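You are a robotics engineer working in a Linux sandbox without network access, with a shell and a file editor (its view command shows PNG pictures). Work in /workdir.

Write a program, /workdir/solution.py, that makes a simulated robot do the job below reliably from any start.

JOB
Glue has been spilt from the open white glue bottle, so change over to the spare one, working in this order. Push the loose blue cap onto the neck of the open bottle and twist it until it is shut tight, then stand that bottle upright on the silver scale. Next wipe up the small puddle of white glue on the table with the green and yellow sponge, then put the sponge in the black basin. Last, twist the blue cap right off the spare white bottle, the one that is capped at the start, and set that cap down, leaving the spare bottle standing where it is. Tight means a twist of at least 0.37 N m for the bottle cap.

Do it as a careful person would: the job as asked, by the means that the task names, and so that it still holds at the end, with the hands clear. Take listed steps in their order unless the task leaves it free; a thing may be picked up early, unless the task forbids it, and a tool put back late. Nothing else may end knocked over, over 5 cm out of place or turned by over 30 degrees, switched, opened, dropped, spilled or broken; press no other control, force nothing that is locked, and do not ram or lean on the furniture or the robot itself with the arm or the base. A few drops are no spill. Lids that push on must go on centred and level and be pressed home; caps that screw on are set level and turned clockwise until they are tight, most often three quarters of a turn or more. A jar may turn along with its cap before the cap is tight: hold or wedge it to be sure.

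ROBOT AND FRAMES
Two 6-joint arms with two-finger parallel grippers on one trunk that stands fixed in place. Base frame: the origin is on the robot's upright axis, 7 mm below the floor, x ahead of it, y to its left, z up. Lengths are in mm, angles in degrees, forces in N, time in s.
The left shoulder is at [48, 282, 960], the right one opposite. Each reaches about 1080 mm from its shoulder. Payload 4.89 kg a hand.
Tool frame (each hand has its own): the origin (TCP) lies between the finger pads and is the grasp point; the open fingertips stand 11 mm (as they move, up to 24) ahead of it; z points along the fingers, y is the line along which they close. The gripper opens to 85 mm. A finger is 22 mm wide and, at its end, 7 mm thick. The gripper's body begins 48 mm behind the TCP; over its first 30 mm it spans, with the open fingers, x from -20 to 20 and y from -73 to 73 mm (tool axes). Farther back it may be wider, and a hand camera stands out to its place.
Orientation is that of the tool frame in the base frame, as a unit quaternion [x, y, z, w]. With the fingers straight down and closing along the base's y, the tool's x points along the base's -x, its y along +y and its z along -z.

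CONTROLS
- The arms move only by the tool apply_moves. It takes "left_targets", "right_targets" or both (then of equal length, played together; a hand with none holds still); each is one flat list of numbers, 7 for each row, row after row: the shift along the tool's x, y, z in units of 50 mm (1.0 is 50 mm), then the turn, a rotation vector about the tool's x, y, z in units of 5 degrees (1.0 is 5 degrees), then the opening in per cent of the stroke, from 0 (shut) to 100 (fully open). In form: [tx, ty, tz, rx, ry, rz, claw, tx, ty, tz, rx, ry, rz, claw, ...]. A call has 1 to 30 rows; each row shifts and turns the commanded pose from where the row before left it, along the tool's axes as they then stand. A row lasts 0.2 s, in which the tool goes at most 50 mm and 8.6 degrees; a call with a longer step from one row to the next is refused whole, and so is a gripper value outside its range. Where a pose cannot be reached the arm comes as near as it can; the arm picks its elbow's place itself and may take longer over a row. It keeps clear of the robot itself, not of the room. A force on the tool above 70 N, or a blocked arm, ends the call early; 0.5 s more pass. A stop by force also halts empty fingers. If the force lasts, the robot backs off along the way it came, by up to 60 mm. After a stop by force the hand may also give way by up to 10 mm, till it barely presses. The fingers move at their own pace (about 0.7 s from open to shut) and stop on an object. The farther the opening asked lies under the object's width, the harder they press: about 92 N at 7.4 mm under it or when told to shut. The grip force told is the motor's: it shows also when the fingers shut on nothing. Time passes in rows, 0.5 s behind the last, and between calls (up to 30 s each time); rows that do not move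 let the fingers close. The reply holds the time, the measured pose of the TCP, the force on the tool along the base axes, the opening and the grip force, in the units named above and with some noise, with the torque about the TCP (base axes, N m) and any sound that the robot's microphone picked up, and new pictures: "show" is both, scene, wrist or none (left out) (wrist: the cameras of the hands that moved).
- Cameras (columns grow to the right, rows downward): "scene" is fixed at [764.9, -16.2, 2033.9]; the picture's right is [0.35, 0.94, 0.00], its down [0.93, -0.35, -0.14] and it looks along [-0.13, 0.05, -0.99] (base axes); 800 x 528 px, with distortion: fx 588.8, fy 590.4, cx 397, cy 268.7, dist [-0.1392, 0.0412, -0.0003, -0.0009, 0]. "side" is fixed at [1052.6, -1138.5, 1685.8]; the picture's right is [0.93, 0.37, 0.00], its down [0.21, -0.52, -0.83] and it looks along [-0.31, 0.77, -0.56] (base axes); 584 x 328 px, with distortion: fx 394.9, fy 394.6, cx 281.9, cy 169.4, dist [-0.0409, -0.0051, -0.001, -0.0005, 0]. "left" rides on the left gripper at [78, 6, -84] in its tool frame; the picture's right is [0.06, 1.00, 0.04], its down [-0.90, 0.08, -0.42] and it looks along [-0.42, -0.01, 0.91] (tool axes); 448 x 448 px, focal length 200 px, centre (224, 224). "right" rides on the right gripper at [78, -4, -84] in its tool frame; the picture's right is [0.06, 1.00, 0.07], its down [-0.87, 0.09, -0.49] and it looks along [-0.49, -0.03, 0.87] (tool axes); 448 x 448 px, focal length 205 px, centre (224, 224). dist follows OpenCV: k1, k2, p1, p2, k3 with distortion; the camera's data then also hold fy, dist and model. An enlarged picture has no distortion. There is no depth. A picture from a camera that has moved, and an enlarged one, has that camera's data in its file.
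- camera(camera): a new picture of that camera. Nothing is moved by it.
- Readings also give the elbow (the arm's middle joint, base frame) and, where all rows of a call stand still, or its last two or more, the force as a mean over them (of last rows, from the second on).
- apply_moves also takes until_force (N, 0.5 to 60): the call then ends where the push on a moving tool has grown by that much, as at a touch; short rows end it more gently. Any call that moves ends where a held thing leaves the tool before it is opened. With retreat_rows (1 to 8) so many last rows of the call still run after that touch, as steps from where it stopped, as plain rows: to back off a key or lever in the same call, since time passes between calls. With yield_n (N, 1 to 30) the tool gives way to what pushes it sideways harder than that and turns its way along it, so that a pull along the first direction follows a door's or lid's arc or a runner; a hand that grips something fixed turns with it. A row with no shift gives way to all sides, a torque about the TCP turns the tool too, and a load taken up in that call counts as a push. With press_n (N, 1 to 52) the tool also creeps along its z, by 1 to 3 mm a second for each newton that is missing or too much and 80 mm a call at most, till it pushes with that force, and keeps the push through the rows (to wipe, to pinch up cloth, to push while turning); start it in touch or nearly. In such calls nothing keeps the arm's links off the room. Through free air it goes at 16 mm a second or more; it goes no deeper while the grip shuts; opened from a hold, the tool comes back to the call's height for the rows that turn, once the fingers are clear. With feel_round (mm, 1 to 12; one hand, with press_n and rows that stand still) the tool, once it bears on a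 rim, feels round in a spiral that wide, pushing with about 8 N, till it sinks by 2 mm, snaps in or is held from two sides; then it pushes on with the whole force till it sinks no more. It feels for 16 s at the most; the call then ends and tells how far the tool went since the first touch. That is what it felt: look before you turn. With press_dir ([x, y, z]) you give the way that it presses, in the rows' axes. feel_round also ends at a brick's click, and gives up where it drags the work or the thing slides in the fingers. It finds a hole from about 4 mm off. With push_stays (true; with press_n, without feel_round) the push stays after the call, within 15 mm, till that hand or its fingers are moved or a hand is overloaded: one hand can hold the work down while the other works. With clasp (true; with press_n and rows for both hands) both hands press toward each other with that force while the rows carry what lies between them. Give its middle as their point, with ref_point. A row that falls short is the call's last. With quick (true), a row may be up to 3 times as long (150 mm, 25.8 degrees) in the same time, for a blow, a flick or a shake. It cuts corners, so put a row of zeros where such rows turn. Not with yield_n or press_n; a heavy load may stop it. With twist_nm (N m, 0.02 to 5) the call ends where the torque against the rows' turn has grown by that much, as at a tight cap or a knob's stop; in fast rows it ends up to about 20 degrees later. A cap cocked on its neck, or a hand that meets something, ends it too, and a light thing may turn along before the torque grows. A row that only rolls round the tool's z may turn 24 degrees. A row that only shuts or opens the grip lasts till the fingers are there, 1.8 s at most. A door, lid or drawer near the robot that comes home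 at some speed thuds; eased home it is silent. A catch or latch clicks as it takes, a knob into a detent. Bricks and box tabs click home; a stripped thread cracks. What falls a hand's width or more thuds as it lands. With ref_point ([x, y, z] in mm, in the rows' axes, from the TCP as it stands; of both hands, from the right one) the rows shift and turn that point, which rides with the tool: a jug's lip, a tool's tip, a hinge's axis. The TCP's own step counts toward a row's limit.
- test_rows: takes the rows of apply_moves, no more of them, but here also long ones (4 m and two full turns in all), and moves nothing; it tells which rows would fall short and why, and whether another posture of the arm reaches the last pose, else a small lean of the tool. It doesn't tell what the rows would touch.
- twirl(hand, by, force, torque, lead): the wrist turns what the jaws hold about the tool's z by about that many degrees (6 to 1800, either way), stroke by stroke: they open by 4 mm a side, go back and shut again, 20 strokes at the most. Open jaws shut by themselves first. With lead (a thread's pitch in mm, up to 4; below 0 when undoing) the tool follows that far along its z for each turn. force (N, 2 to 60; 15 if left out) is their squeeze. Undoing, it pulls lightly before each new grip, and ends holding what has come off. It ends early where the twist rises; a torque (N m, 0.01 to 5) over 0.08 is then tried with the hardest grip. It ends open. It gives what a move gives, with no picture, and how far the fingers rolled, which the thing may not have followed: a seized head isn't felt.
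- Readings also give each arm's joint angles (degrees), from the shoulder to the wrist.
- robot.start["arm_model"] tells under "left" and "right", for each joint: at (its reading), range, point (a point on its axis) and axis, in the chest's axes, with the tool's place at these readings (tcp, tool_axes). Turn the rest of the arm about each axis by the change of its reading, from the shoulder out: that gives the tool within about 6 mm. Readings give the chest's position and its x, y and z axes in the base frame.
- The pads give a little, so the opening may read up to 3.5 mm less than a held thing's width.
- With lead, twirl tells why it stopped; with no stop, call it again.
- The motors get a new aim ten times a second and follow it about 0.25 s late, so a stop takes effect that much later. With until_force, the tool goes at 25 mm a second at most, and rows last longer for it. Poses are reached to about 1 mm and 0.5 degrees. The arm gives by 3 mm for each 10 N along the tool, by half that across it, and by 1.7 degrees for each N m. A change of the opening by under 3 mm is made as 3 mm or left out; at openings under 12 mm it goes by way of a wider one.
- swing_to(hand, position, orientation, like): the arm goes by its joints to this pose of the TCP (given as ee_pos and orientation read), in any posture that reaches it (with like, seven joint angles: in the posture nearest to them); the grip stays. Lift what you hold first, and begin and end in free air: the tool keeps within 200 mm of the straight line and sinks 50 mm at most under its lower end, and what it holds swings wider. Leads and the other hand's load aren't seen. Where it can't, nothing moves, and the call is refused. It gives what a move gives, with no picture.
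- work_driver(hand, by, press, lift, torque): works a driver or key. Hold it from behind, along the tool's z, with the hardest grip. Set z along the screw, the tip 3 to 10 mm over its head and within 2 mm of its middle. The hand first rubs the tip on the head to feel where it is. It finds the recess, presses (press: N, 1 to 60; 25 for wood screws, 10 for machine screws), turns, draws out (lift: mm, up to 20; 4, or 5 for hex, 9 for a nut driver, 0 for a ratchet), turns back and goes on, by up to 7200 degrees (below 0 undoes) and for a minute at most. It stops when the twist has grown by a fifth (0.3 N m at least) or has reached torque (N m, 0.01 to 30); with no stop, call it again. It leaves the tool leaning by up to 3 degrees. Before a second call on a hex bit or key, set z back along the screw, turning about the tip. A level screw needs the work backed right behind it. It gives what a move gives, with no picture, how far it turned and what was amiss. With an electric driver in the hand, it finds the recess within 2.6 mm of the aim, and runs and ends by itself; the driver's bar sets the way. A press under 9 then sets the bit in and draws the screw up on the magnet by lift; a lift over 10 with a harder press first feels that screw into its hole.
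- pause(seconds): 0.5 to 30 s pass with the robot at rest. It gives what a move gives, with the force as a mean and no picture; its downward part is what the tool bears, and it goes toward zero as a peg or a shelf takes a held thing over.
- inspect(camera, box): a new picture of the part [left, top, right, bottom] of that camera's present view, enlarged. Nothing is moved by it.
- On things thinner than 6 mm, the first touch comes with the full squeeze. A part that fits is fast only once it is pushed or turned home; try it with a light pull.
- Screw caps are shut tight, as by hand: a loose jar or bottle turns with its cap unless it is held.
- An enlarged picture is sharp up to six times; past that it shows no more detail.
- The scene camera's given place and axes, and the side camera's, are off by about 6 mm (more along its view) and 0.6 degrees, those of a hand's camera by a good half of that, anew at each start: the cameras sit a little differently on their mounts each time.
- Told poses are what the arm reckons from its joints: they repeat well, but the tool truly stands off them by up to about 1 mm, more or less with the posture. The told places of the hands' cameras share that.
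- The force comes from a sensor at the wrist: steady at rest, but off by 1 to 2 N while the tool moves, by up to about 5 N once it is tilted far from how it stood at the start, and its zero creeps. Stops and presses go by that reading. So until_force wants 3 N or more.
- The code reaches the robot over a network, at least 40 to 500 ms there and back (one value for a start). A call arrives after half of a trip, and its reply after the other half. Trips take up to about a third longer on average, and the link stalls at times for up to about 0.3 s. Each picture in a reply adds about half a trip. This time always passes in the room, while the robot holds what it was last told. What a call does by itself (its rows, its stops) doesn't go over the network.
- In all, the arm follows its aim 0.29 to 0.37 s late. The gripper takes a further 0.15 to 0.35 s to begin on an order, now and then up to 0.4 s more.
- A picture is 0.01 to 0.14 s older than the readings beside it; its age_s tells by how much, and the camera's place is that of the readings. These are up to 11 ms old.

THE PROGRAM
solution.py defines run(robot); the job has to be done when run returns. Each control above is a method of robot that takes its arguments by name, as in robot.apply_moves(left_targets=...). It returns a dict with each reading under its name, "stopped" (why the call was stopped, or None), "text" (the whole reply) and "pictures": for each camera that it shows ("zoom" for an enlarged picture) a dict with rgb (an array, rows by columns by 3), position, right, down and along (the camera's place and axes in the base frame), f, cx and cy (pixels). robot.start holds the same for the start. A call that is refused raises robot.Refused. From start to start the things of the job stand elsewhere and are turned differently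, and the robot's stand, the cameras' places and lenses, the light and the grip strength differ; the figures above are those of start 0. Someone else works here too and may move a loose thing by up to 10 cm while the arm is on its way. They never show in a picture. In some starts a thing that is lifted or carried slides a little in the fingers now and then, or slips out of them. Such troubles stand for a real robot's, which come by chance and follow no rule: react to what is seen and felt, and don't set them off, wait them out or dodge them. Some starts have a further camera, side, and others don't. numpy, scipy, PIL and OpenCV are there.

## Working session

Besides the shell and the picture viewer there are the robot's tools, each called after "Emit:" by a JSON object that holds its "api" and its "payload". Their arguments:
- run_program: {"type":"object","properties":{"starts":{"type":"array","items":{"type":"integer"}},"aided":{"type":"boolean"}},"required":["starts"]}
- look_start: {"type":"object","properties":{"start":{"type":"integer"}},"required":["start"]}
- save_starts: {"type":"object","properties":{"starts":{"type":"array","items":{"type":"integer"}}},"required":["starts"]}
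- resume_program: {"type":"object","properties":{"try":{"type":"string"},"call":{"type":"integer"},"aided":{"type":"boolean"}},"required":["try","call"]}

Start 0 reads:
time_s: 0.0
left_ee_pos: [503.0, 247.9, 1232.0]
left_orientation: [0.0, 1.0, 0.0, 0.0]
left_force: [0.0, 0.0, 0.0]
left_moment: [0.0, 0.0, 0.0]
left_finger_gap: 85.3
left_finger_force: 0.1
left_joint angles: [4.8, -3.5, 0.0, 80.2, 76.8, 90.0, 4.8]
left_elbow: [34.0, 415.0, 1383.9]
right_ee_pos: [423.0, -214.7, 1253.6]
right_orientation: [0.0, 1.0, 0.001, 0.0]
right_force: [0.0, 0.0, 0.0]
right_moment: [0.0, 0.0, 0.0]
right_finger_gap: 85.3
right_finger_force: 0.2
right_joint angles: [10.7, -10.7, 0.0, 83.2, 72.5, 89.9, 10.7]
right_elbow: [-19.0, -428.0, 1378.0]
chest position: [0.1, 0.0, 959.9]
chest axes: [[1.0, -0.0004, 0.0], [0.0004, 1.0, 0.0], [0.0, 0.0, 1.0]]
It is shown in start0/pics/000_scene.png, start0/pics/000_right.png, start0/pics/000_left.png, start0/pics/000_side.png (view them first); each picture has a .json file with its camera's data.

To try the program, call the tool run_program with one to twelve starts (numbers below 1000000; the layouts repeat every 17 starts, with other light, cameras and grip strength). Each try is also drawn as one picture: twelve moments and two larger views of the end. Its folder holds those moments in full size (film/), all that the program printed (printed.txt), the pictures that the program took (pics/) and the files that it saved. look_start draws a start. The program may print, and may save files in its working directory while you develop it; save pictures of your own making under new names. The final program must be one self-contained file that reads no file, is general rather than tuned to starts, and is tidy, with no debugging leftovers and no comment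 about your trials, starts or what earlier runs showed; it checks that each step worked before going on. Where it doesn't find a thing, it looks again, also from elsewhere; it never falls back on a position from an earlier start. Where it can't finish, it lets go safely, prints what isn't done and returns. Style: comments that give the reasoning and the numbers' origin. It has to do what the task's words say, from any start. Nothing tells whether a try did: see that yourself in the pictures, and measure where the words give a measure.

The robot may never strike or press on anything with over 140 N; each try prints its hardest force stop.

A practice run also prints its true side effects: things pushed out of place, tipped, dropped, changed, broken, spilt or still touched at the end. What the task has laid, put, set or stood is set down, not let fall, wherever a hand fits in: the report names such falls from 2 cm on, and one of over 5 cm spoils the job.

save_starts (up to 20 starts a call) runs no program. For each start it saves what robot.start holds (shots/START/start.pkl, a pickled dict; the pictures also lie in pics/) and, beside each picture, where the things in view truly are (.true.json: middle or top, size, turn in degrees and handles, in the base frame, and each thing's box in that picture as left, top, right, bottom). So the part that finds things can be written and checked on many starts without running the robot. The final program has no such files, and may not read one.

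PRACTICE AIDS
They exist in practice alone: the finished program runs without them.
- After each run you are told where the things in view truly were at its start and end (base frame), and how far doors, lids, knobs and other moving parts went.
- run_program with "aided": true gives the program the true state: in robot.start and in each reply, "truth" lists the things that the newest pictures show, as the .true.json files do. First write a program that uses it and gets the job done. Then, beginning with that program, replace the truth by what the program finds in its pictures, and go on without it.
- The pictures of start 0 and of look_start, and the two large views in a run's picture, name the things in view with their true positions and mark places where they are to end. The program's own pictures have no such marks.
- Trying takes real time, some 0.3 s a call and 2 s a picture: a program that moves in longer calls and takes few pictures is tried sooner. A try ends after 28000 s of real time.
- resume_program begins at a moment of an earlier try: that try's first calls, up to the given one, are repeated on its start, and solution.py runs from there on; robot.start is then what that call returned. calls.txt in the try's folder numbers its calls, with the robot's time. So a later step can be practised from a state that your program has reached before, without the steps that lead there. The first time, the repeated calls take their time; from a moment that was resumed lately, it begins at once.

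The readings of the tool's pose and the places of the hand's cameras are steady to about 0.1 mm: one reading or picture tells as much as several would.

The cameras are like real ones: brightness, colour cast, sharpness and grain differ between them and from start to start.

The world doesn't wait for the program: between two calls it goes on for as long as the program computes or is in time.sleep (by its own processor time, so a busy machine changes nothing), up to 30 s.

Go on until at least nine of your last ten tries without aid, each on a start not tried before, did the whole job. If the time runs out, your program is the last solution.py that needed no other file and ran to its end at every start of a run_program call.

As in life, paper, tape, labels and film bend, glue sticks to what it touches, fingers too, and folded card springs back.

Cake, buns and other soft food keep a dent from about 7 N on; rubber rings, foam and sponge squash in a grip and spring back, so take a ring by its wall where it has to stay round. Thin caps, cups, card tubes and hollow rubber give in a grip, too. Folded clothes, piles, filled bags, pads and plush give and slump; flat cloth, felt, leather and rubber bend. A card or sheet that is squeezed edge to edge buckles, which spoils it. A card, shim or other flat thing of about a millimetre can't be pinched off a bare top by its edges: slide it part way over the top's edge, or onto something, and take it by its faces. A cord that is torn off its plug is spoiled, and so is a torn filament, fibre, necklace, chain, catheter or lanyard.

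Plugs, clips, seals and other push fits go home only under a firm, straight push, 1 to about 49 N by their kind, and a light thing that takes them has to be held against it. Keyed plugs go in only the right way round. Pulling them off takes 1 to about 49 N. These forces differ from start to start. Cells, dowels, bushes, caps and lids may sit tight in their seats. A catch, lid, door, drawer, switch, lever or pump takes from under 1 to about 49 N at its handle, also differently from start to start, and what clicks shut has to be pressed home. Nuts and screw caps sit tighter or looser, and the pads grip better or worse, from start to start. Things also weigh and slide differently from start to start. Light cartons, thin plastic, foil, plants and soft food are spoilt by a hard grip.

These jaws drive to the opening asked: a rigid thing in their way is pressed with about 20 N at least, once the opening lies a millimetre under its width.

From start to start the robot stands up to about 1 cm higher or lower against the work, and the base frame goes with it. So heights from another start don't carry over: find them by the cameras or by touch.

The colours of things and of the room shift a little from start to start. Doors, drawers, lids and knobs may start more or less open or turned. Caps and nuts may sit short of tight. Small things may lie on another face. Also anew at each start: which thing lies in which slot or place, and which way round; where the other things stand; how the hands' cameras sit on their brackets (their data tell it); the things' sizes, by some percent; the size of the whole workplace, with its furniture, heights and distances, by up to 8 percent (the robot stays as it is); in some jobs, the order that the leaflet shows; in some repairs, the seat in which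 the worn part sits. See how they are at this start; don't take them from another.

```bash
cd /workdir; ls -laR . | head -50; cat start0/pics/*.json; nproc; python3 -c "import cv2, scipy, numpy; print(cv2.__version__, scipy.__version__, numpy.__version__)"; python3 --version
```

```text
.:
total 16
drwxr-xr-x  4 agent agent 4096 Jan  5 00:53 .
drwxr-xr-x 22 root  root  4096 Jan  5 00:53 ..
drwxr-xr-x  2 agent agent 4096 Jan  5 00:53 pics
drwxr-xr-x  3 agent agent 4096 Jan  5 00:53 start0

./pics:
total 8
drwxr-xr-x 2 agent agent 4096 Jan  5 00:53 .
drwxr-xr-x 4 agent agent 4096 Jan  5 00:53 ..

./start0:
total 12
drwxr-xr-x 3 agent agent 4096 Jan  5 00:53 .
drwxr-xr-x 4 agent agent 4096 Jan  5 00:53 ..
drwxr-xr-x 2 agent agent 4096 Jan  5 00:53 pics

./start0/pics:
total 1356
drwxr-xr-x 2 agent agent   4096 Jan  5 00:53 .
drwxr-xr-x 3 agent agent   4096 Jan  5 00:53 ..
-rw-r--r-- 1 agent agent    198 Jan  1  1970 000_left.json
-rw-r--r-- 1 agent agent 269292 Jan  1  1970 000_left.png
-rw-r--r-- 1 agent agent    194 Jan  1  1970 000_right.json
-rw-r--r-- 1 agent agent 298755 Jan  1  1970 000_right.png
-rw-r--r-- 1 agent agent    275 Jan  1  1970 000_scene.json
-rw-r--r-- 1 agent agent 538939 Jan  1  1970 000_scene.png
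-rw-r--r-- 1 agent agent    278 Jan  1  1970 000_side.json
-rw-r--r-- 1 agent agent 251143 Jan  1  1970 000_side.png
{"position": [425.1, 253.2, 1316.9], "right": [-0.0644, 0.9968, -0.0458], "down": [0.9027, 0.0778, 0.4233], "along": [0.4255, -0.0141, -0.9049], "f": 200.0, "cx": 224.0, "cy": 224.0, "age_s": 0.104}{"position": [345.0, -218.5, 1338.2], "right": [-0.063, 0.9956, -0.0694], "down": [0.8692, 0.089, 0.4863], "along": [0.4904, -0.0297, -0.871], "f": 204.6, "cx": 224.0, "cy": 224.0, "age_s": 0.1}{"position": [764.9, -16.2, 2033.9], "right": [0.3542, 0.9352, 0.0], "down": [0.9259, -0.3507, -0.1403], "along": [-0.1312, 0.0497, -0.9901], "f": 588.8, "cx": 397.0, "cy": 268.7, "fy": 590.4, "dist": [-0.1392, 0.0412, -0.0003, -0.0009, 0], "model": "radial", "age_s": 0.116}{"position": [1052.6, -1138.5, 1685.8], "right": [0.9273, 0.3744, 0.0], "down": [0.2112, -0.5232, -0.8256], "along": [-0.3091, 0.7656, -0.5642], "f": 394.9, "cx": 281.9, "cy": 169.4, "fy": 394.6, "dist": [-0.0409, -0.0051, -0.001, -0.0005, 0], "model": "radial", "age_s": 0.097}2
4.12.0 1.16.1 2.3.5
Python 3.13.15
```

View /workdir/start0/pics/000_scene.png

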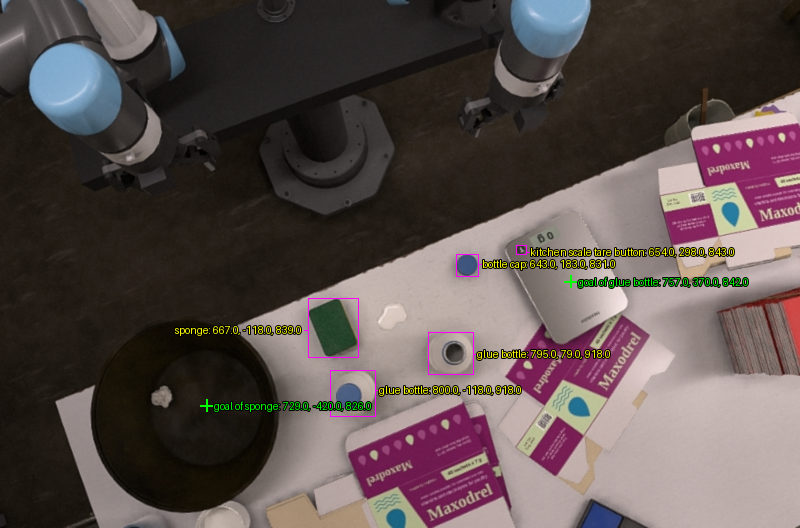

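View /workdir/start0/pics/000_right.png

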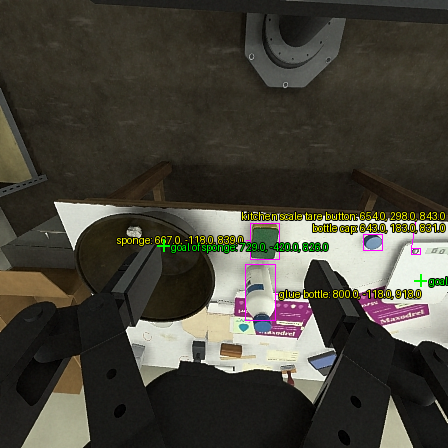

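View /workdir/start0/pics/000_left.png

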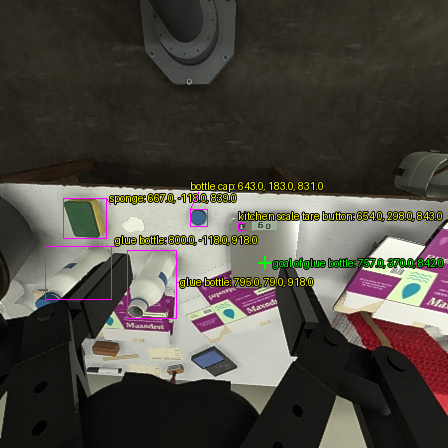

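View /workdir/start0/pics/000_side.png

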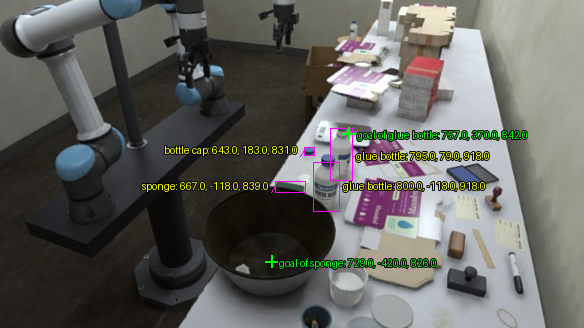

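Emit:
{"api": "save_starts", "payload": {"starts": [0,1,2,3,4,5,6,7,8,9,10,11,12,13,14,15,16,17,18,19]}}

```text
shots/0: start.pkl, pics/000_scene.true.json, pics/000_right.true.json, pics/000_left.true.json, pics/000_side.true.json
shots/1: start.pkl, pics/000_scene.true.json, pics/000_right.true.json, pics/000_left.true.json, pics/000_side.true.json
shots/2: start.pkl, pics/000_scene.true.json, pics/000_right.true.json, pics/000_left.true.json, pics/000_side.true.json
shots/3: start.pkl, pics/000_scene.true.json, pics/000_right.true.json, pics/000_left.true.json, pics/000_side.true.json
shots/4: start.pkl, pics/000_scene.true.json, pics/000_right.true.json, pics/000_left.true.json, pics/000_side.true.json
shots/5: start.pkl, pics/000_scene.true.json, pics/000_right.true.json, pics/000_left.true.json, pics/000_side.true.json
shots/6: start.pkl, pics/000_scene.true.json, pics/000_right.true.json, pics/000_left.true.json, pics/000_side.true.json
shots/7: start.pkl, pics/000_scene.true.json, pics/000_right.true.json, pics/000_left.true.json, pics/000_side.true.json
shots/8: start.pkl, pics/000_scene.true.json, pics/000_right.true.json, pics/000_left.true.json, pics/000_side.true.json
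shots/9: start.pkl, pics/000_scene.true.json, pics/000_right.true.json, pics/000_left.true.json, pics/000_side.true.json
shots/10: start.pkl, pics/000_scene.true.json, pics/000_right.true.json, pics/000_left.true.json, pics/000_side.true.json
shots/11: start.pkl, pics/000_scene.true.json, pics/000_right.true.json, pics/000_left.true.json, pics/000_side.true.json
shots/12: start.pkl, pics/000_scene.true.json, pics/000_right.true.json, pics/000_left.true.json, pics/000_side.true.json
shots/13: start.pkl, pics/000_scene.true.json, pics/000_right.true.json, pics/000_left.true.json, pics/000_side.true.json
shots/14: start.pkl, pics/000_scene.true.json, pics/000_right.true.json, pics/000_left.true.json, pics/000_side.true.json
shots/15: start.pkl, pics/000_scene.true.json, pics/000_right.true.json, pics/000_left.true.json, pics/000_side.true.json
shots/16: start.pkl, pics/000_scene.true.json, pics/000_right.true.json, pics/000_left.true.json, pics/000_side.true.json
shots/17: start.pkl, pics/000_scene.true.json, pics/000_right.true.json, pics/000_left.true.json, pics/000_side.true.json
shots/18: start.pkl, pics/000_scene.true.json, pics/000_right.true.json, pics/000_left.true.json, pics/000_side.true.json
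shots/19: start.pkl, pics/000_scene.true.json, pics/000_right.true.json, pics/000_left.true.json, pics/000_side.true.json
```

```bash
cd /workdir; ls shots/0 shots/0/pics; cat shots/0/pics/000_scene.true.json; python3 -c "
import pickle
d=pickle.load(open('shots/0/start.pkl','rb'))
for k,v in d.items():
    if k=='pictures':
        for c,p in v.items(): print(c,{a:(b if a!='rgb' else b.shape) for a,b in p.items()})
    else: print(k,repr(v))
"
```

```text
shots/0:
pics
start.pkl

shots/0/pics:
000_left.json
000_left.png
000_left.true.json
000_right.json
000_right.png
000_right.true.json
000_scene.json
000_scene.png
000_scene.true.json
000_side.json
000_side.png
000_side.true.json
{"time_s": 0.0, "things": [{"name": "glue bottle", "centre": [795.0, 79.0, 918.0], "size": [77.0, 77.0, 191.0], "yaw": 118.0, "tilt": 0, "foot_top_z": [822.0, 1013.0], "box": [428, 332, 473, 374]}, {"name": "kitchen scale pan", "top": [757.0, 370.0, 842.0], "size": [157.0, 150.0], "yaw": -83.0}, {"name": "sponge", "centre": [667.0, -118.0, 839.0], "corners": [[717.0, -148.0, 825.0], [714.0, -83.0, 825.0], [618.0, -88.0, 840.0], [621.0, -152.0, 825.0]], "top_z": 856.0, "box": [308, 298, 358, 357]}, {"name": "black basin", "top": [729.0, -420.0, 826.0], "size": [150.0, 150.0], "yaw": -79.0}, {"name": "glue bottle", "centre": [800.0, -118.0, 918.0], "size": [77.0, 77.0, 191.0], "yaw": 16.0, "tilt": 0, "foot_top_z": [822.0, 1013.0], "box": [330, 370, 375, 416]}, {"name": "kitchen scale tare button", "centre": [654.0, 298.0, 843.0], "handles": [[653.0, 298.0, 844.0]], "moves": "slides", "axis": [0.01, 0.0, -1.0], "now": -0.0, "shut_open": [0.0, 2.0], "box": [516, 245, 526, 254]}, {"name": "bottle cap", "centre": [643.0, 183.0, 831.0], "size": [42.0, 42.0, 17.0], "yaw": -142.0, "tilt": 0, "foot_top_z":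 [822.0, 839.0], "box": [456, 254, 478, 276]}]}stopped None
text 'time_s: 0.0\nleft_ee_pos: [503.0, 247.9, 1232.0]\nleft_orientation: [0.0, 1.0, 0.0, 0.0]\nleft_force: [0.0, 0.0, 0.0]\nleft_moment: [0.0, 0.0, 0.0]\nleft_finger_gap: 85.3\nleft_finger_force: 0.1\nleft_joint angles: [4.8, -3.5, 0.0, 80.2, 76.8, 90.0, 4.8]\nleft_elbow: [34.0, 415.0, 1383.9]\nright_ee_pos: [423.0, -214.7, 1253.6]\nright_orientation: [0.0, 1.0, 0.001, 0.0]\nright_force: [0.0, 0.0, 0.0]\nright_moment: [0.0, 0.0, 0.0]\nright_finger_gap: 85.3\nright_finger_force: 0.2\nright_joint angles: [10.7, -10.7, 0.0, 83.2, 72.5, 89.9, 10.7]\nright_elbow: [-19.0, -428.0, 1378.0]\nchest position: [0.1, 0.0, 959.9]\nchest axes: [[1.0, -0.0004, 0.0], [0.0004, 1.0, 0.0], [0.0, 0.0, 1.0]]'
time_s 0.0
left_ee_pos [503.0, 247.9, 1232.0]
left_orientation [0.0, 1.0, 0.0, 0.0]
left_force [0.0, 0.0, 0.0]
left_moment [0.0, 0.0, 0.0]
left_finger_gap 85.3
left_finger_force 0.1
left_joint angles [4.8, -3.5, 0.0, 80.2, 76.8, 90.0, 4.8]
left_elbow [34.0, 415.0, 1383.9]
right_ee_pos [423.0, -214.7, 1253.6]
right_orientation [0.0, 1.0, 0.001, 0.0]
right_force [0.0, 0.0, 0.0]
right_moment [0.0, 0.0, 0.0]
right_finger_gap 85.3
right_finger_force 0.2
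right_joint angles [10.7, -10.7, 0.0, 83.2, 72.5, 89.9, 10.7]
right_elbow [-19.0, -428.0, 1378.0]
chest position [0.1, 0.0, 959.9]
chest axes [[1.0, -0.0004, 0.0], [0.0004, 1.0, 0.0], [0.0, 0.0, 1.0]]
scene {'position': array([ 764.9,  -16.2, 2033.9]), 'right': array([0.3542, 0.9352, 0.    ]), 'down': array([ 0.9259, -0.3507, -0.1403]), 'along': array([-0.1312,  0.0497, -0.9901]), 'f': 588.8, 'cx': 397.0, 'cy': 268.7, 'fy': 590.4, 'dist': array([-0.1392,  0.0412, -0.0003, -0.0009,  0.    ]), 'model': 'radial', 'age_s': 0.116, 'rgb': (528, 800, 3)}
right {'position': array([ 345. , -218.5, 1338.2]), 'right': array([-0.063 ,  0.9956, -0.0694]), 'down': array([0.8692, 0.089 , 0.4863]), 'along': array([ 0.4904, -0.0297, -0.871 ]), 'f': 204.6, 'cx': 224.0, 'cy': 224.0, 'age_s': 0.1, 'rgb': (448, 448, 3)}
left {'position': array([ 425.1,  253.2, 1316.9]), 'right': array([-0.0644,  0.9968, -0.0458]), 'down': array([0.9027, 0.0778, 0.4233]), 'along': array([ 0.4255, -0.0141, -0.9049]), 'f': 200.0, 'cx': 224.0, 'cy': 224.0, 'age_s': 0.104, 'rgb': (448, 448, 3)}
side {'position': array([ 1052.6, -1138.5,  1685.8]), 'right': array([0.9273, 0.3744, 0.    ]), 'down': array([ 0.2112, -0.5232, -0.8256]), 'along': array([-0.3091,  0.7656, -0.5642]), 'f': 394.9, 'cx': 281.9, 'cy': 169.4, 'fy': 394.6, 'dist': array([-0.0409, -0.0051, -0.001 , -0.0005,  0.    ]), 'model': 'radial', 'age_s': 0.097, 'rgb': (328, 584, 3)}
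arm_model {'left': {'at': [4.83, -3.48, 0.0, 80.23, 76.76, 90.0, 4.82], 'range': [[-170.0, 170.0], [-95.0, 112.0], [0.0, 0.0], [2.0, 164.0], [-66.0, 273.0], [-170.0, 170.0], [-175.0, 175.0]], 'point': [[60.0, 420.0, 0.0], [48.4, 282.5, 0.0], [48.4, 282.5, 0.0], [33.7, 415.2, 424.2], [413.9, 383.0, 514.1], [403.2, 256.5, 514.1], [502.9, 248.1, 414.1]], 'axis': [[0.0, 0.0, -1.0], [0.0843, 0.9964, 0.0], [0.0, 0.0, 0.0], [0.0843, 0.9964, 0.0], [-0.0843, -0.9964, 0.0], [0.9964, -0.0843, 0.0001], [-0.0001, 0.0, 1.0]], 'slides': [False, False, False, False, False, False, False], 'tcp': [502.9, 248.1, 272.0], 'tool_axes': [[-1.0, 0.0002, -0.0001], [0.0002, 1.0, 0.0], [0.0001, 0.0, -1.0]]}, 'right': {'at': [10.7, -10.7, 0.0, 83.18, 72.47, 89.86, 10.7], 'range': [[-170.0, 170.0], [-95.0, 112.0], [0.0, 0.0], [2.0, 164.0], [-66.0, 273.0], [-170.0, 170.0], [-175.0, 175.0]], 'point': [[60.0, -420.0, 0.0], [34.4, -284.4, 0.0], [34.4, -284.4, 0.0], [-18.9, -427.8, 417.6], [348.4, -358.4, 535.7], [324.8, -233.6, 535.7], [423.0, -214.8, 435.7]], 'axis': [[0.0, 0.0, 1.0], [-0.1857, 0.9826, 0.0], [0.0, 0.0, 0.0], [-0.1857, 0.9826, 0.0], [0.1857, -0.9826, 0.0], [-0.9826, -0.1857, 0.0001], [-0.0005, 0.0024, -1.0]], 'slides': [False, False, False, False, False, False, False], 'tcp': [423.0, -214.4, 293.6], 'tool_axes': [[-1.0, 0.0, 0.0005], [0.0, 1.0, 0.0024], [-0.0005, 0.0024, -1.0]]}}
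```

```bash
cd /workdir; python3 -c "
import pickle,json,cv2,numpy as np
for s in range(20):
    d=pickle.load(open(f'shots/{s}/start.pkl','rb'))
    print('---',s,d['left_ee_pos'],d['right_ee_pos'],list(d['pictures']), d['pictures']['scene']['position'], d['chest position'])
    t=json.load(open(f'shots/{s}/pics/000_scene.true.json'))
    for x in t['things']:
        print('   ',x['name'],x.get('centre',x.get('top')),x.get('size'),x.get('yaw'),x.get('tilt'),x.get('foot_top_z',x.get('top_z')))
for g in range(5):
    ims=[cv2.imread(f'shots/{s}/pics/000_scene.png') for s in range(4*g,4*g+4)]
    cv2.imwrite(f'/tmp/m{g}.png',np.vstack([np.hstack(ims[:2]),np.hstack(ims[2:])]))
"
```

```text
--- 0 [503.0, 247.9, 1232.0] [423.0, -214.7, 1253.6] ['scene', 'right', 'left', 'side'] [ 764.9  -16.2 2033.9] [0.1, 0.0, 959.9]
    glue bottle [795.0, 79.0, 918.0] [77.0, 77.0, 191.0] 118.0 0 [822.0, 1013.0]
    kitchen scale pan [757.0, 370.0, 842.0] [157.0, 150.0] -83.0 None None
    sponge [667.0, -118.0, 839.0] None None None 856.0
    black basin [729.0, -420.0, 826.0] [150.0, 150.0] -79.0 None None
    glue bottle [800.0, -118.0, 918.0] [77.0, 77.0, 191.0] 16.0 0 [822.0, 1013.0]
    kitchen scale tare button [654.0, 298.0, 843.0] None None None None
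    bottle cap [643.0, 183.0, 831.0] [42.0, 42.0, 17.0] -142.0 0 [822.0, 839.0]
--- 1 [503.4, 247.0, 1229.2] [525.0, -196.6, 1193.4] ['scene', 'right', 'left', 'side'] [ 703.7  171.2 2001. ] [0.1, 0.0, 959.9]
    glue bottle [740.0, 214.0, 912.0] [77.0, 77.0, 192.0] -93.0 0 [816.0, 1008.0]
    kitchen scale pan [773.0, 408.0, 835.0] [157.0, 151.0] -80.0 None None
    sponge [693.0, -99.0, 833.0] None None None 850.0
    black basin [709.0, -346.0, 819.0] [151.0, 151.0] -84.0 None None
    glue bottle [809.0, -71.0, 912.0] [77.0, 77.0, 192.0] -71.0 0 [816.0, 1008.0]
    bottle cap [809.0, -71.0, 1003.0] [43.0, 43.0, 17.0] -71.0 0 [994.0, 1012.0]
    basin [709.0, -346.0, 886.0] [349.0, 341.0, 140.0] -84.0 0 [816.0, 956.0]
    bottle cap [636.0, 249.0, 824.0] [43.0, 43.0, 17.0] -123.0 0 [816.0, 833.0]
    kitchen scale tare button [673.0, 329.0, 836.0] None None None None
    crumpled tissue [654.0, -418.0, 832.0] [43.0, 41.0, 25.0] -84.0 0 [820.0, 845.0]
--- 2 [600.4, 279.3, 1076.1] [544.4, -132.8, 1053.1] ['scene', 'right', 'left', 'side'] [ 754.4   36.9 2176.4] [-0.2, -0.1, 960.0]
    glue bottle [690.0, 164.0, 801.0] [67.0, 67.0, 166.0] 87.0 0 [717.0, 884.0]
    kitchen scale pan [740.0, 312.0, 735.0] [136.0, 131.0] -101.0 None None
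    sponge [578.0, -70.0, 733.0] None None None 747.0
    black basin [642.0, -331.0, 721.0] [131.0, 131.0] -94.0 None None
    glue bottle [709.0, -101.0, 801.0] [67.0, 67.0, 166.0] 80.0 0 [717.0, 884.0]
    bottle cap [709.0, -101.0, 880.0] [37.0, 37.0, 15.0] 80.0 0 [872.0, 887.0]
    kitchen scale tare button [635.0, 279.0, 735.0] None None None None
    bottle cap [611.0, 209.0, 725.0] [37.0, 37.0, 15.0] -95.0 0 [717.0, 732.0]
    basin [642.0, -331.0, 778.0] [303.0, 295.0, 122.0] -94.0 0 [717.0, 839.0]
    kitchen scale [724.0, 315.0, 726.0] [159.0, 206.0, 17.0] -101.0 0 [717.0, 735.0]
    crumpled tissue [584.0, -385.0, 732.0] [38.0, 36.0, 21.0] -94.0 0 [721.0, 743.0]
    outer side panel [698.0, 582.0, 814.0] None None None None
    outer dust flap [633.0, 598.0, 814.0] None None None None
    outer bottom flap [757.0, 563.0, 814.0] None None None None
    tuck flap [811.0, -9.0, 728.0] None None None None
    tuck flap [814.0, -12.0, 729.0] None None None None
--- 3 [580.7, 241.7, 1087.9] [536.7, -258.8, 1110.9] ['scene', 'right', 'left', 'side'] [ 724.5    4.2 1826. ] [-0.2, -0.0, 959.9]
    glue bottle [699.0, 129.0, 803.0] [67.0, 67.0, 167.0] -131.0 0 [719.0, 887.0]
    kitchen scale pan [695.0, 283.0, 736.0] [137.0, 132.0] -89.0 None None
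    sponge [708.0, -15.0, 735.0] None None None 749.0
    black basin [606.0, -379.0, 723.0] [132.0, 132.0] -93.0 None None
    glue bottle [660.0, -154.0, 803.0] [67.0, 67.0, 167.0] 88.0 0 [719.0, 887.0]
    bottle cap [660.0, -154.0, 882.0] [37.0, 37.0, 15.0] 88.0 0 [875.0, 890.0]
    kitchen scale tare button [599.0, 228.0, 737.0] None None None None
    bottle cap [604.0, 151.0, 727.0] [37.0, 37.0, 15.0] -51.0 0 [719.0, 734.0]
    basin [606.0, -379.0, 780.0] [305.0, 297.0, 122.0] -93.0 0 [719.0, 842.0]
    kitchen scale [678.0, 282.0, 728.0] [160.0, 207.0, 17.0] -89.0 0 [719.0, 736.0]
    outer side panel [668.0, 534.0, 816.0] None None None None
    outer dust flap [602.0, 551.0, 816.0] None None None None
    outer bottom flap [727.0, 515.0, 816.0] None None None None
    crumpled tissue [548.0, -434.0, 734.0] [38.0, 36.0, 21.0] -93.0 0 [723.0, 745.0]
    outer dust flap [825.0, 241.0, 721.0] None None None None
--- 4 [460.2, 320.1, 1227.3] [536.0, -162.5, 1182.9] ['scene', 'right', 'left', 'side'] [ 718.3  255.9 1996.5] [-0.1, 0.1, 960.1]
    glue bottle [814.0, 275.0, 902.0] [77.0, 77.0, 191.0] 107.0 0 [806.0, 997.0]
    kitchen scale pan [739.0, 486.0, 825.0] [157.0, 150.0] -86.0 None None
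    sponge [668.0, -61.0, 823.0] None None None 840.0
    black basin [741.0, -299.0, 810.0] [150.0, 150.0] -92.0 None None
    glue bottle [798.0, -15.0, 902.0] [77.0, 77.0, 191.0] 161.0 0 [806.0, 997.0]
    bottle cap [798.0, -15.0, 992.0] [42.0, 42.0, 17.0] 161.0 0 [984.0, 1001.0]
    basin [741.0, -299.0, 876.0] [348.0, 339.0, 139.0] -92.0 0 [806.0, 946.0]
    crumpled tissue [676.0, -362.0, 823.0] [43.0, 41.0, 25.0] -92.0 0 [810.0, 835.0]
    bottle cap [637.0, 306.0, 815.0] [42.0, 42.0, 17.0] -133.0 0 [806.0, 823.0]
    kitchen scale tare button [632.0, 418.0, 827.0] None None None None
--- 5 [507.6, 236.7, 1158.4] [524.4, -196.0, 1164.9] ['scene', 'right', 'left', 'side'] [ 766.7  142.4 1976.4] [-0.0, -0.1, 960.3]
    glue bottle [717.0, 201.0, 896.0] [76.0, 76.0, 190.0] 154.0 0 [801.0, 991.0]
    kitchen scale pan [715.0, 375.0, 821.0] [155.0, 149.0] -81.0 None None
    sponge [662.0, -88.0, 819.0] None None None 835.0
    black basin [711.0, -373.0, 805.0] [149.0, 149.0] -75.0 None None
    glue bottle [798.0, -134.0, 896.0] [76.0, 76.0, 190.0] 169.0 0 [801.0, 991.0]
    bottle cap [798.0, -134.0, 986.0] [42.0, 42.0, 17.0] 169.0 0 [977.0, 995.0]
    kitchen scale tare button [614.0, 301.0, 822.0] None None None None
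    bottle cap [621.0, 217.0, 810.0] [42.0, 42.0, 17.0] -40.0 0 [801.0, 818.0]
    basin [711.0, -373.0, 870.0] [345.0, 336.0, 138.0] -75.0 0 [801.0, 940.0]
    kitchen scale [696.0, 372.0, 811.0] [181.0, 234.0, 19.0] -81.0 0 [801.0, 821.0]
--- 6 [495.2, 262.6, 1234.1] [524.5, -197.2, 1140.4] ['scene', 'right', 'left', 'side'] [ 738.2   67.7 2023.1] [0.1, -0.0, 960.0]
    glue bottle [735.0, 92.0, 913.0] [77.0, 77.0, 192.0] 108.0 0 [817.0, 1009.0]
    kitchen scale pan [680.0, 464.0, 837.0] [157.0, 151.0] -90.0 None None
    sponge [648.0, -42.0, 834.0] None None None 851.0
    black basin [686.0, -318.0, 821.0] [151.0, 151.0] -68.0 None None
    glue bottle [755.0, -54.0, 913.0] [77.0, 77.0, 192.0] 109.0 0 [817.0, 1009.0]
    bottle cap [755.0, -54.0, 1004.0] [43.0, 43.0, 17.0] 109.0 0 [995.0, 1013.0]
    basin [686.0, -318.0, 887.0] [349.0, 341.0, 140.0] -68.0 0 [817.0, 957.0]
    crumpled tissue [653.0, -403.0, 834.0] [43.0, 41.0, 25.0] -68.0 0 [821.0, 846.0]
    bottle cap [583.0, 269.0, 826.0] [43.0, 43.0, 17.0] -133.0 0 [817.0, 834.0]
    kitchen scale tare button [569.0, 404.0, 837.0] None None None None
--- 7 [589.7, 311.8, 1182.0] [494.3, -264.5, 1202.9] ['scene', 'right', 'left', 'side'] [ 717.8  190.5 1949. ] [-0.0, -0.0, 960.0]
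    glue bottle [773.0, 96.0, 880.0] [74.0, 74.0, 184.0] 163.0 0 [788.0, 973.0]
    kitchen scale pan [762.0, 306.0, 807.0] [151.0, 145.0] -78.0 None None
    sponge [753.0, -60.0, 805.0] None None None 821.0
    black basin [624.0, -442.0, 792.0] [145.0, 145.0] -85.0 None None
    glue bottle [658.0, -137.0, 880.0] [74.0, 74.0, 184.0] 148.0 0 [788.0, 973.0]
    bottle cap [658.0, -137.0, 968.0] [41.0, 41.0, 17.0] 148.0 0 [960.0, 976.0]
    kitchen scale tare button [668.0, 229.0, 808.0] None None None None
    outer dust flap [685.0, 586.0, 895.0] None None None None
    kitchen scale [744.0, 302.0, 798.0] [176.0, 228.0, 19.0] -78.0 0 [788.0, 808.0]
    outer side panel [756.0, 563.0, 895.0] None None None None
    bottle cap [649.0, 141.0, 796.0] [41.0, 41.0, 17.0] -125.0 0 [788.0, 805.0]
    basin [624.0, -442.0, 856.0] [336.0, 327.0, 135.0] -85.0 0 [788.0, 923.0]
    outer bottom flap [819.0, 537.0, 895.0] None None None None
--- 8 [444.7, 165.6, 1225.8] [532.0, -176.7, 1166.1] ['scene', 'right', 'left', 'side'] [ 830.6   12.1 2007.1] [0.0, -0.0, 959.9]
    glue bottle [757.0, 46.0, 910.0] [76.0, 76.0, 189.0] -96.0 0 [815.0, 1005.0]
    kitchen scale pan [747.0, 389.0, 835.0] [155.0, 149.0] -110.0 None None
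    sponge [604.0, -76.0, 833.0] None None None 849.0
    black basin [659.0, -381.0, 819.0] [149.0, 149.0] -74.0 None None
    glue bottle [746.0, -67.0, 910.0] [76.0, 76.0, 189.0] 170.0 0 [815.0, 1005.0]
    bottle cap [746.0, -67.0, 1000.0] [42.0, 42.0, 17.0] 170.0 0 [991.0, 1008.0]
    basin [659.0, -381.0, 885.0] [345.0, 336.0, 138.0] -74.0 0 [815.0, 954.0]
    crumpled tissue [618.0, -461.0, 832.0] [43.0, 41.0, 24.0] -74.0 0 [820.0, 844.0]
    bottle cap [640.0, 237.0, 824.0] [42.0, 42.0, 17.0] -112.0 0 [815.0, 832.0]
--- 9 [495.2, 261.6, 1167.2] [524.0, -199.1, 1196.1] ['scene', 'right', 'left', 'side'] [ 636.4  104.8 2023.1] [0.1, -0.1, 960.0]
    glue bottle [760.0, 207.0, 904.0] [77.0, 77.0, 191.0] -69.0 0 [809.0, 1000.0]
    kitchen scale pan [687.0, 433.0, 828.0] [157.0, 150.0] -72.0 None None
    sponge [543.0, -89.0, 826.0] None None None 843.0
    black basin [635.0, -347.0, 812.0] [150.0, 150.0] -106.0 None None
    glue bottle [685.0, -81.0, 904.0] [77.0, 77.0, 191.0] 6.0 0 [809.0, 1000.0]
    bottle cap [685.0, -81.0, 995.0] [43.0, 43.0, 17.0] 6.0 0 [986.0, 1004.0]
    bottle cap [586.0, 241.0, 817.0] [43.0, 43.0, 17.0] -120.0 0 [809.0, 826.0]
    kitchen scale tare button [600.0, 342.0, 829.0] None None None None
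    basin [635.0, -347.0, 879.0] [348.0, 339.0, 140.0] -106.0 0 [809.0, 948.0]
    crumpled tissue [556.0, -393.0, 825.0] [43.0, 41.0, 25.0] -106.0 0 [813.0, 838.0]
    kitchen scale [669.0, 427.0, 818.0] [183.0, 236.0, 19.0] -72.0 0 [809.0, 828.0]
--- 10 [646.5, 342.8, 1103.0] [565.7, -181.8, 1049.9] ['scene', 'right', 'left', 'side'] [ 648.   176.1 1840.6] [0.1, -0.1, 959.9]
    glue bottle [684.0, 193.0, 801.0] [67.0, 67.0, 167.0] 120.0 0 [718.0, 885.0]
    kitchen scale pan [679.0, 363.0, 736.0] [137.0, 131.0] -97.0 None None
    sponge [656.0, -78.0, 733.0] None None None 748.0
    black basin [695.0, -314.0, 721.0] [131.0, 131.0] -78.0 None None
    glue bottle [763.0, -58.0, 801.0] [67.0, 67.0, 167.0] -98.0 0 [718.0, 885.0]
    bottle cap [763.0, -57.0, 880.0] [37.0, 37.0, 15.0] -98.0 0 [873.0, 888.0]
    basin [695.0, -314.0, 779.0] [303.0, 296.0, 122.0] -78.0 0 [718.0, 840.0]
    kitchen scale tare button [576.0, 323.0, 736.0] None None None None
    kitchen scale [662.0, 365.0, 727.0] [159.0, 206.0, 17.0] -97.0 0 [718.0, 736.0]
    outer bottom flap [681.0, 595.0, 814.0] None None None None
    crumpled tissue [653.0, -381.0, 732.0] [38.0, 36.0, 21.0] -78.0 0 [722.0, 743.0]
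    outer side panel [620.0, 605.0, 814.0] None None None None
    bottle cap [591.0, 216.0, 725.0] [37.0, 37.0, 15.0] -139.0 0 [718.0, 733.0]
    outer dust flap [553.0, 612.0, 814.0] None None None None
    tuck flap [772.0, 262.0, 719.0] None None None None
    lid panel [802.0, 310.0, 719.0] None None None None
--- 11 [509.8, 233.0, 1165.2] [442.1, -173.0, 1212.9] ['scene', 'right', 'left', 'side'] [ 824.2  228.4 1959.6] [-0.1, -0.2, 959.9]
    glue bottle [725.0, 167.0, 892.0] [75.0, 75.0, 187.0] -2.0 0 [799.0, 986.0]
    kitchen scale pan [748.0, 419.0, 818.0] [153.0, 147.0] -78.0 None None
    sponge [638.0, -100.0, 816.0] None None None 832.0
    black basin [681.0, -368.0, 803.0] [147.0, 147.0] -92.0 None None
    glue bottle [769.0, -75.0, 892.0] [75.0, 75.0, 187.0] 72.0 0 [799.0, 986.0]
    bottle cap [626.0, 228.0, 807.0] [42.0, 42.0, 17.0] -128.0 0 [799.0, 816.0]
    kitchen scale tare button [652.0, 340.0, 819.0] None None None None
    bottle cap [769.0, -75.0, 981.0] [42.0, 42.0, 17.0] 72.0 0 [972.0, 989.0]
--- 12 [527.4, 190.3, 1189.1] [604.1, -211.4, 1135.8] ['scene', 'right', 'left', 'side'] [ 862.3   23.1 2302.5] [0.0, -0.1, 960.0]
    glue bottle [753.0, 113.0, 863.0] [74.0, 74.0, 183.0] 125.0 0 [772.0, 955.0]
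    kitchen scale pan [770.0, 340.0, 790.0] [150.0, 144.0] -91.0 None None
    sponge [699.0, -178.0, 789.0] None None None 805.0
    black basin [701.0, -429.0, 775.0] [144.0, 144.0] -107.0 None None
    glue bottle [809.0, -153.0, 863.0] [74.0, 74.0, 183.0] -82.0 0 [772.0, 955.0]
    bottle cap [809.0, -153.0, 950.0] [41.0, 41.0, 16.0] -82.0 0 [942.0, 959.0]
    basin [701.0, -429.0, 839.0] [333.0, 325.0, 134.0] -107.0 0 [772.0, 906.0]
    bottle cap [654.0, 161.0, 780.0] [41.0, 41.0, 16.0] -94.0 0 [772.0, 788.0]
    kitchen scale tare button [662.0, 286.0, 791.0] None None None None
    crumpled tissue [625.0, -472.0, 788.0] [41.0, 40.0, 24.0] -107.0 0 [776.0, 800.0]
--- 13 [524.5, 388.9, 1101.2] [551.5, -99.8, 1086.9] ['scene', 'right', 'left', 'side'] [ 798.2  239.  1840.1] [0.1, 0.2, 960.1]
    glue bottle [703.0, 271.0, 816.0] [70.0, 70.0, 173.0] -171.0 0 [730.0, 903.0]
    kitchen scale pan [727.0, 418.0, 748.0] [142.0, 136.0] -105.0 None None
    sponge [650.0, -1.0, 745.0] None None None 761.0
    black basin [685.0, -259.0, 733.0] [136.0, 136.0] -92.0 None None
    glue bottle [765.0, 103.0, 816.0] [70.0, 70.0, 173.0] 24.0 0 [730.0, 903.0]
    bottle cap [765.0, 103.0, 898.0] [38.0, 38.0, 16.0] 24.0 0 [890.0, 906.0]
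    kitchen scale tare button [615.0, 392.0, 748.0] None None None None
    basin [685.0, -259.0, 793.0] [315.0, 307.0, 126.0] -92.0 0 [730.0, 856.0]
    bottle cap [620.0, 273.0, 737.0] [38.0, 38.0, 16.0] -100.0 0 [730.0, 745.0]
    kitchen scale [710.0, 422.0, 739.0] [165.0, 214.0, 17.0] -105.0 0 [729.0, 748.0]
    crumpled tissue [627.0, -317.0, 745.0] [39.0, 37.0, 22.0] -92.0 0 [734.0, 756.0]
    outer dust flap [605.0, 690.0, 830.0] None None None None
    outer dust flap [607.0, 692.0, 828.0] None None None None
    outer side panel [674.0, 679.0, 830.0] None None None None
    outer bottom flap [737.0, 664.0, 830.0] None None None None
--- 14 [488.4, 275.8, 1160.1] [498.7, -255.2, 1155.1] ['scene', 'right', 'left', 'side'] [ 716.6   -8.3 2000. ] [0.1, -0.0, 959.9]
    glue bottle [775.0, 118.0, 894.0] [76.0, 76.0, 188.0] 158.0 0 [800.0, 988.0]
    kitchen scale pan [751.0, 374.0, 819.0] [154.0, 148.0] -87.0 None None
    sponge [597.0, -93.0, 817.0] None None None 834.0
    black basin [654.0, -391.0, 804.0] [148.0, 148.0] -101.0 None None
    glue bottle [720.0, -139.0, 894.0] [76.0, 76.0, 188.0] -68.0 0 [800.0, 988.0]
    bottle cap [720.0, -139.0, 983.0] [42.0, 42.0, 17.0] -68.0 0 [975.0, 992.0]
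    basin [654.0, -391.0, 869.0] [342.0, 334.0, 137.0] -101.0 0 [800.0, 937.0]
    kitchen scale tare button [644.0, 311.0, 820.0] None None None None
    bottle cap [632.0, 199.0, 808.0] [42.0, 42.0, 17.0] -143.0 0 [800.0, 817.0]
    crumpled tissue [582.0, -443.0, 816.0] [43.0, 41.0, 24.0] -101.0 0 [804.0, 828.0]
    kitchen scale [732.0, 373.0, 809.0] [180.0, 233.0, 19.0] -87.0 0 [800.0, 819.0]
--- 15 [570.8, 396.8, 1110.1] [549.1, -113.6, 1106.0] ['scene', 'right', 'left', 'side'] [ 838.   173.5 1835.6] [-0.1, 0.1, 960.0]
    glue bottle [795.0, 252.0, 797.0] [68.0, 68.0, 167.0] 141.0 0 [713.0, 881.0]
    kitchen scale pan [724.0, 454.0, 731.0] [137.0, 132.0] -69.0 None None
    sponge [650.0, -7.0, 729.0] None None None 743.0
    black basin [697.0, -250.0, 717.0] [132.0, 132.0] -94.0 None None
    glue bottle [764.0, 119.0, 797.0] [68.0, 68.0, 167.0] -82.0 0 [713.0, 881.0]
    kitchen scale tare button [651.0, 371.0, 731.0] None None None None
    bottle cap [764.0, 119.0, 877.0] [37.0, 37.0, 15.0] -82.0 0 [869.0, 884.0]
    basin [697.0, -250.0, 775.0] [305.0, 297.0, 122.0] -94.0 0 [713.0, 836.0]
    outer dust flap [616.0, 670.0, 810.0] None None None None
    bottle cap [635.0, 267.0, 721.0] [37.0, 37.0, 15.0] -36.0 0 [713.0, 728.0]
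    kitchen scale [708.0, 448.0, 722.0] [160.0, 207.0, 17.0] -69.0 0 [713.0, 731.0]
    outer side panel [682.0, 659.0, 810.0] None None None None
    outer bottom flap [743.0, 645.0, 810.0] None None None None
    crumpled tissue [638.0, -304.0, 728.0] [38.0, 36.0, 21.0] -94.0 0 [717.0, 739.0]
--- 16 [697.2, 345.8, 1040.0] [609.2, -200.2, 1092.7] ['scene', 'right', 'left', 'side'] [ 899.7  179.7 1796.6] [-0.2, -0.1, 959.9]
    glue bottle [819.0, 177.0, 801.0] [67.0, 67.0, 167.0] -81.0 0 [717.0, 885.0]
    kitchen scale pan [790.0, 338.0, 734.0] [137.0, 132.0] -86.0 None None
    sponge [658.0, -102.0, 733.0] None None None 747.0
    black basin [723.0, -326.0, 721.0] [132.0, 132.0] -74.0 None None
    glue bottle [764.0, -62.0, 801.0] [67.0, 67.0, 167.0] -10.0 0 [717.0, 885.0]
    bottle cap [764.0, -62.0, 880.0] [37.0, 37.0, 15.0] -10.0 0 [873.0, 888.0]
    kitchen scale tare button [695.0, 281.0, 735.0] None None None None
    kitchen scale [773.0, 337.0, 726.0] [160.0, 207.0, 17.0] -86.0 0 [717.0, 734.0]
    outer bottom flap [787.0, 582.0, 814.0] None None None None
    outer side panel [726.0, 598.0, 814.0] None None None None
    bottle cap [679.0, 206.0, 725.0] [37.0, 37.0, 15.0] -75.0 0 [717.0, 732.0]
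    outer dust flap [660.0, 610.0, 814.0] None None None None
    basin [723.0, -326.0, 779.0] [305.0, 297.0, 122.0] -74.0 0 [717.0, 840.0]
    tuck flap [900.0, 355.0, 718.0] None None None None
    back bottom flap [810.0, 648.0, 813.0] None None None None
    lid panel [956.0, 362.0, 718.0] None None None None
--- 17 [497.0, 258.7, 1155.6] [425.1, -210.5, 1251.5] ['scene', 'right', 'left', 'side'] [ 832.2   60.6 2017.9] [-0.0, 0.0, 960.0]
    glue bottle [795.0, 79.0, 918.0] [77.0, 77.0, 191.0] 118.0 0 [822.0, 1013.0]
    kitchen scale pan [757.0, 370.0, 842.0] [157.0, 150.0] -83.0 None None
    sponge [667.0, -118.0, 839.0] None None None 856.0
    black basin [729.0, -420.0, 826.0] [150.0, 150.0] -79.0 None None
    glue bottle [800.0, -118.0, 918.0] [77.0, 77.0, 191.0] 16.0 0 [822.0, 1013.0]
    kitchen scale tare button [654.0, 298.0, 843.0] None None None None
    bottle cap [643.0, 183.0, 831.0] [42.0, 42.0, 17.0] -142.0 0 [822.0, 839.0]
    kitchen scale [738.0, 368.0, 832.0] [182.0, 236.0, 19.0] -83.0 0 [822.0, 843.0]
--- 18 [513.2, 225.5, 1210.5] [450.1, -150.9, 1232.2] ['scene', 'right', 'left', 'side'] [ 707.8   56.3 2010.5] [-0.1, -0.0, 959.9]
    glue bottle [740.0, 214.0, 912.0] [77.0, 77.0, 192.0] -93.0 0 [816.0, 1008.0]
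    kitchen scale pan [773.0, 408.0, 835.0] [157.0, 151.0] -80.0 None None
    sponge [693.0, -99.0, 833.0] None None None 850.0
    black basin [709.0, -346.0, 819.0] [151.0, 151.0] -84.0 None None
    glue bottle [809.0, -71.0, 912.0] [77.0, 77.0, 192.0] -71.0 0 [816.0, 1008.0]
    bottle cap [636.0, 249.0, 824.0] [43.0, 43.0, 17.0] -123.0 0 [816.0, 833.0]
    kitchen scale tare button [673.0, 329.0, 836.0] None None None None
    bottle cap [809.0, -71.0, 1003.0] [43.0, 43.0, 17.0] -71.0 0 [994.0, 1012.0]
--- 19 [623.6, 307.7, 1041.1] [534.5, -168.3, 1038.6] ['scene', 'right', 'left', 'side'] [ 675.6   22.3 1833.6] [-0.1, -0.0, 960.1]
    glue bottle [690.0, 164.0, 801.0] [67.0, 67.0, 166.0] 87.0 0 [717.0, 884.0]
    kitchen scale pan [740.0, 312.0, 735.0] [136.0, 131.0] -101.0 None None
    sponge [578.0, -70.0, 733.0] None None None 747.0
    black basin [642.0, -331.0, 721.0] [131.0, 131.0] -94.0 None None
    glue bottle [709.0, -101.0, 801.0] [67.0, 67.0, 166.0] 80.0 0 [717.0, 884.0]
    bottle cap [709.0, -101.0, 880.0] [37.0, 37.0, 15.0] 80.0 0 [872.0, 887.0]
    kitchen scale tare button [635.0, 279.0, 735.0] None None None None
    bottle cap [611.0, 209.0, 725.0] [37.0, 37.0, 15.0] -95.0 0 [717.0, 732.0]
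    kitchen scale [724.0, 315.0, 726.0] [159.0, 206.0, 17.0] -101.0 0 [717.0, 735.0]
    basin [642.0, -331.0, 778.0] [303.0, 295.0, 122.0] -94.0 0 [717.0, 839.0]
    outer side panel [698.0, 582.0, 814.0] None None None None
    outer bottom flap [757.0, 563.0, 814.0] None None None None
    outer dust flap [633.0, 598.0, 814.0] None None None None
    crumpled tissue [584.0, -385.0, 732.0] [38.0, 36.0, 21.0] -94.0 0 [721.0, 743.0]
    tuck flap [830.0, 399.0, 718.0] None None None None
    outer dust flap [869.0, 234.0, 719.0] None None None None
```

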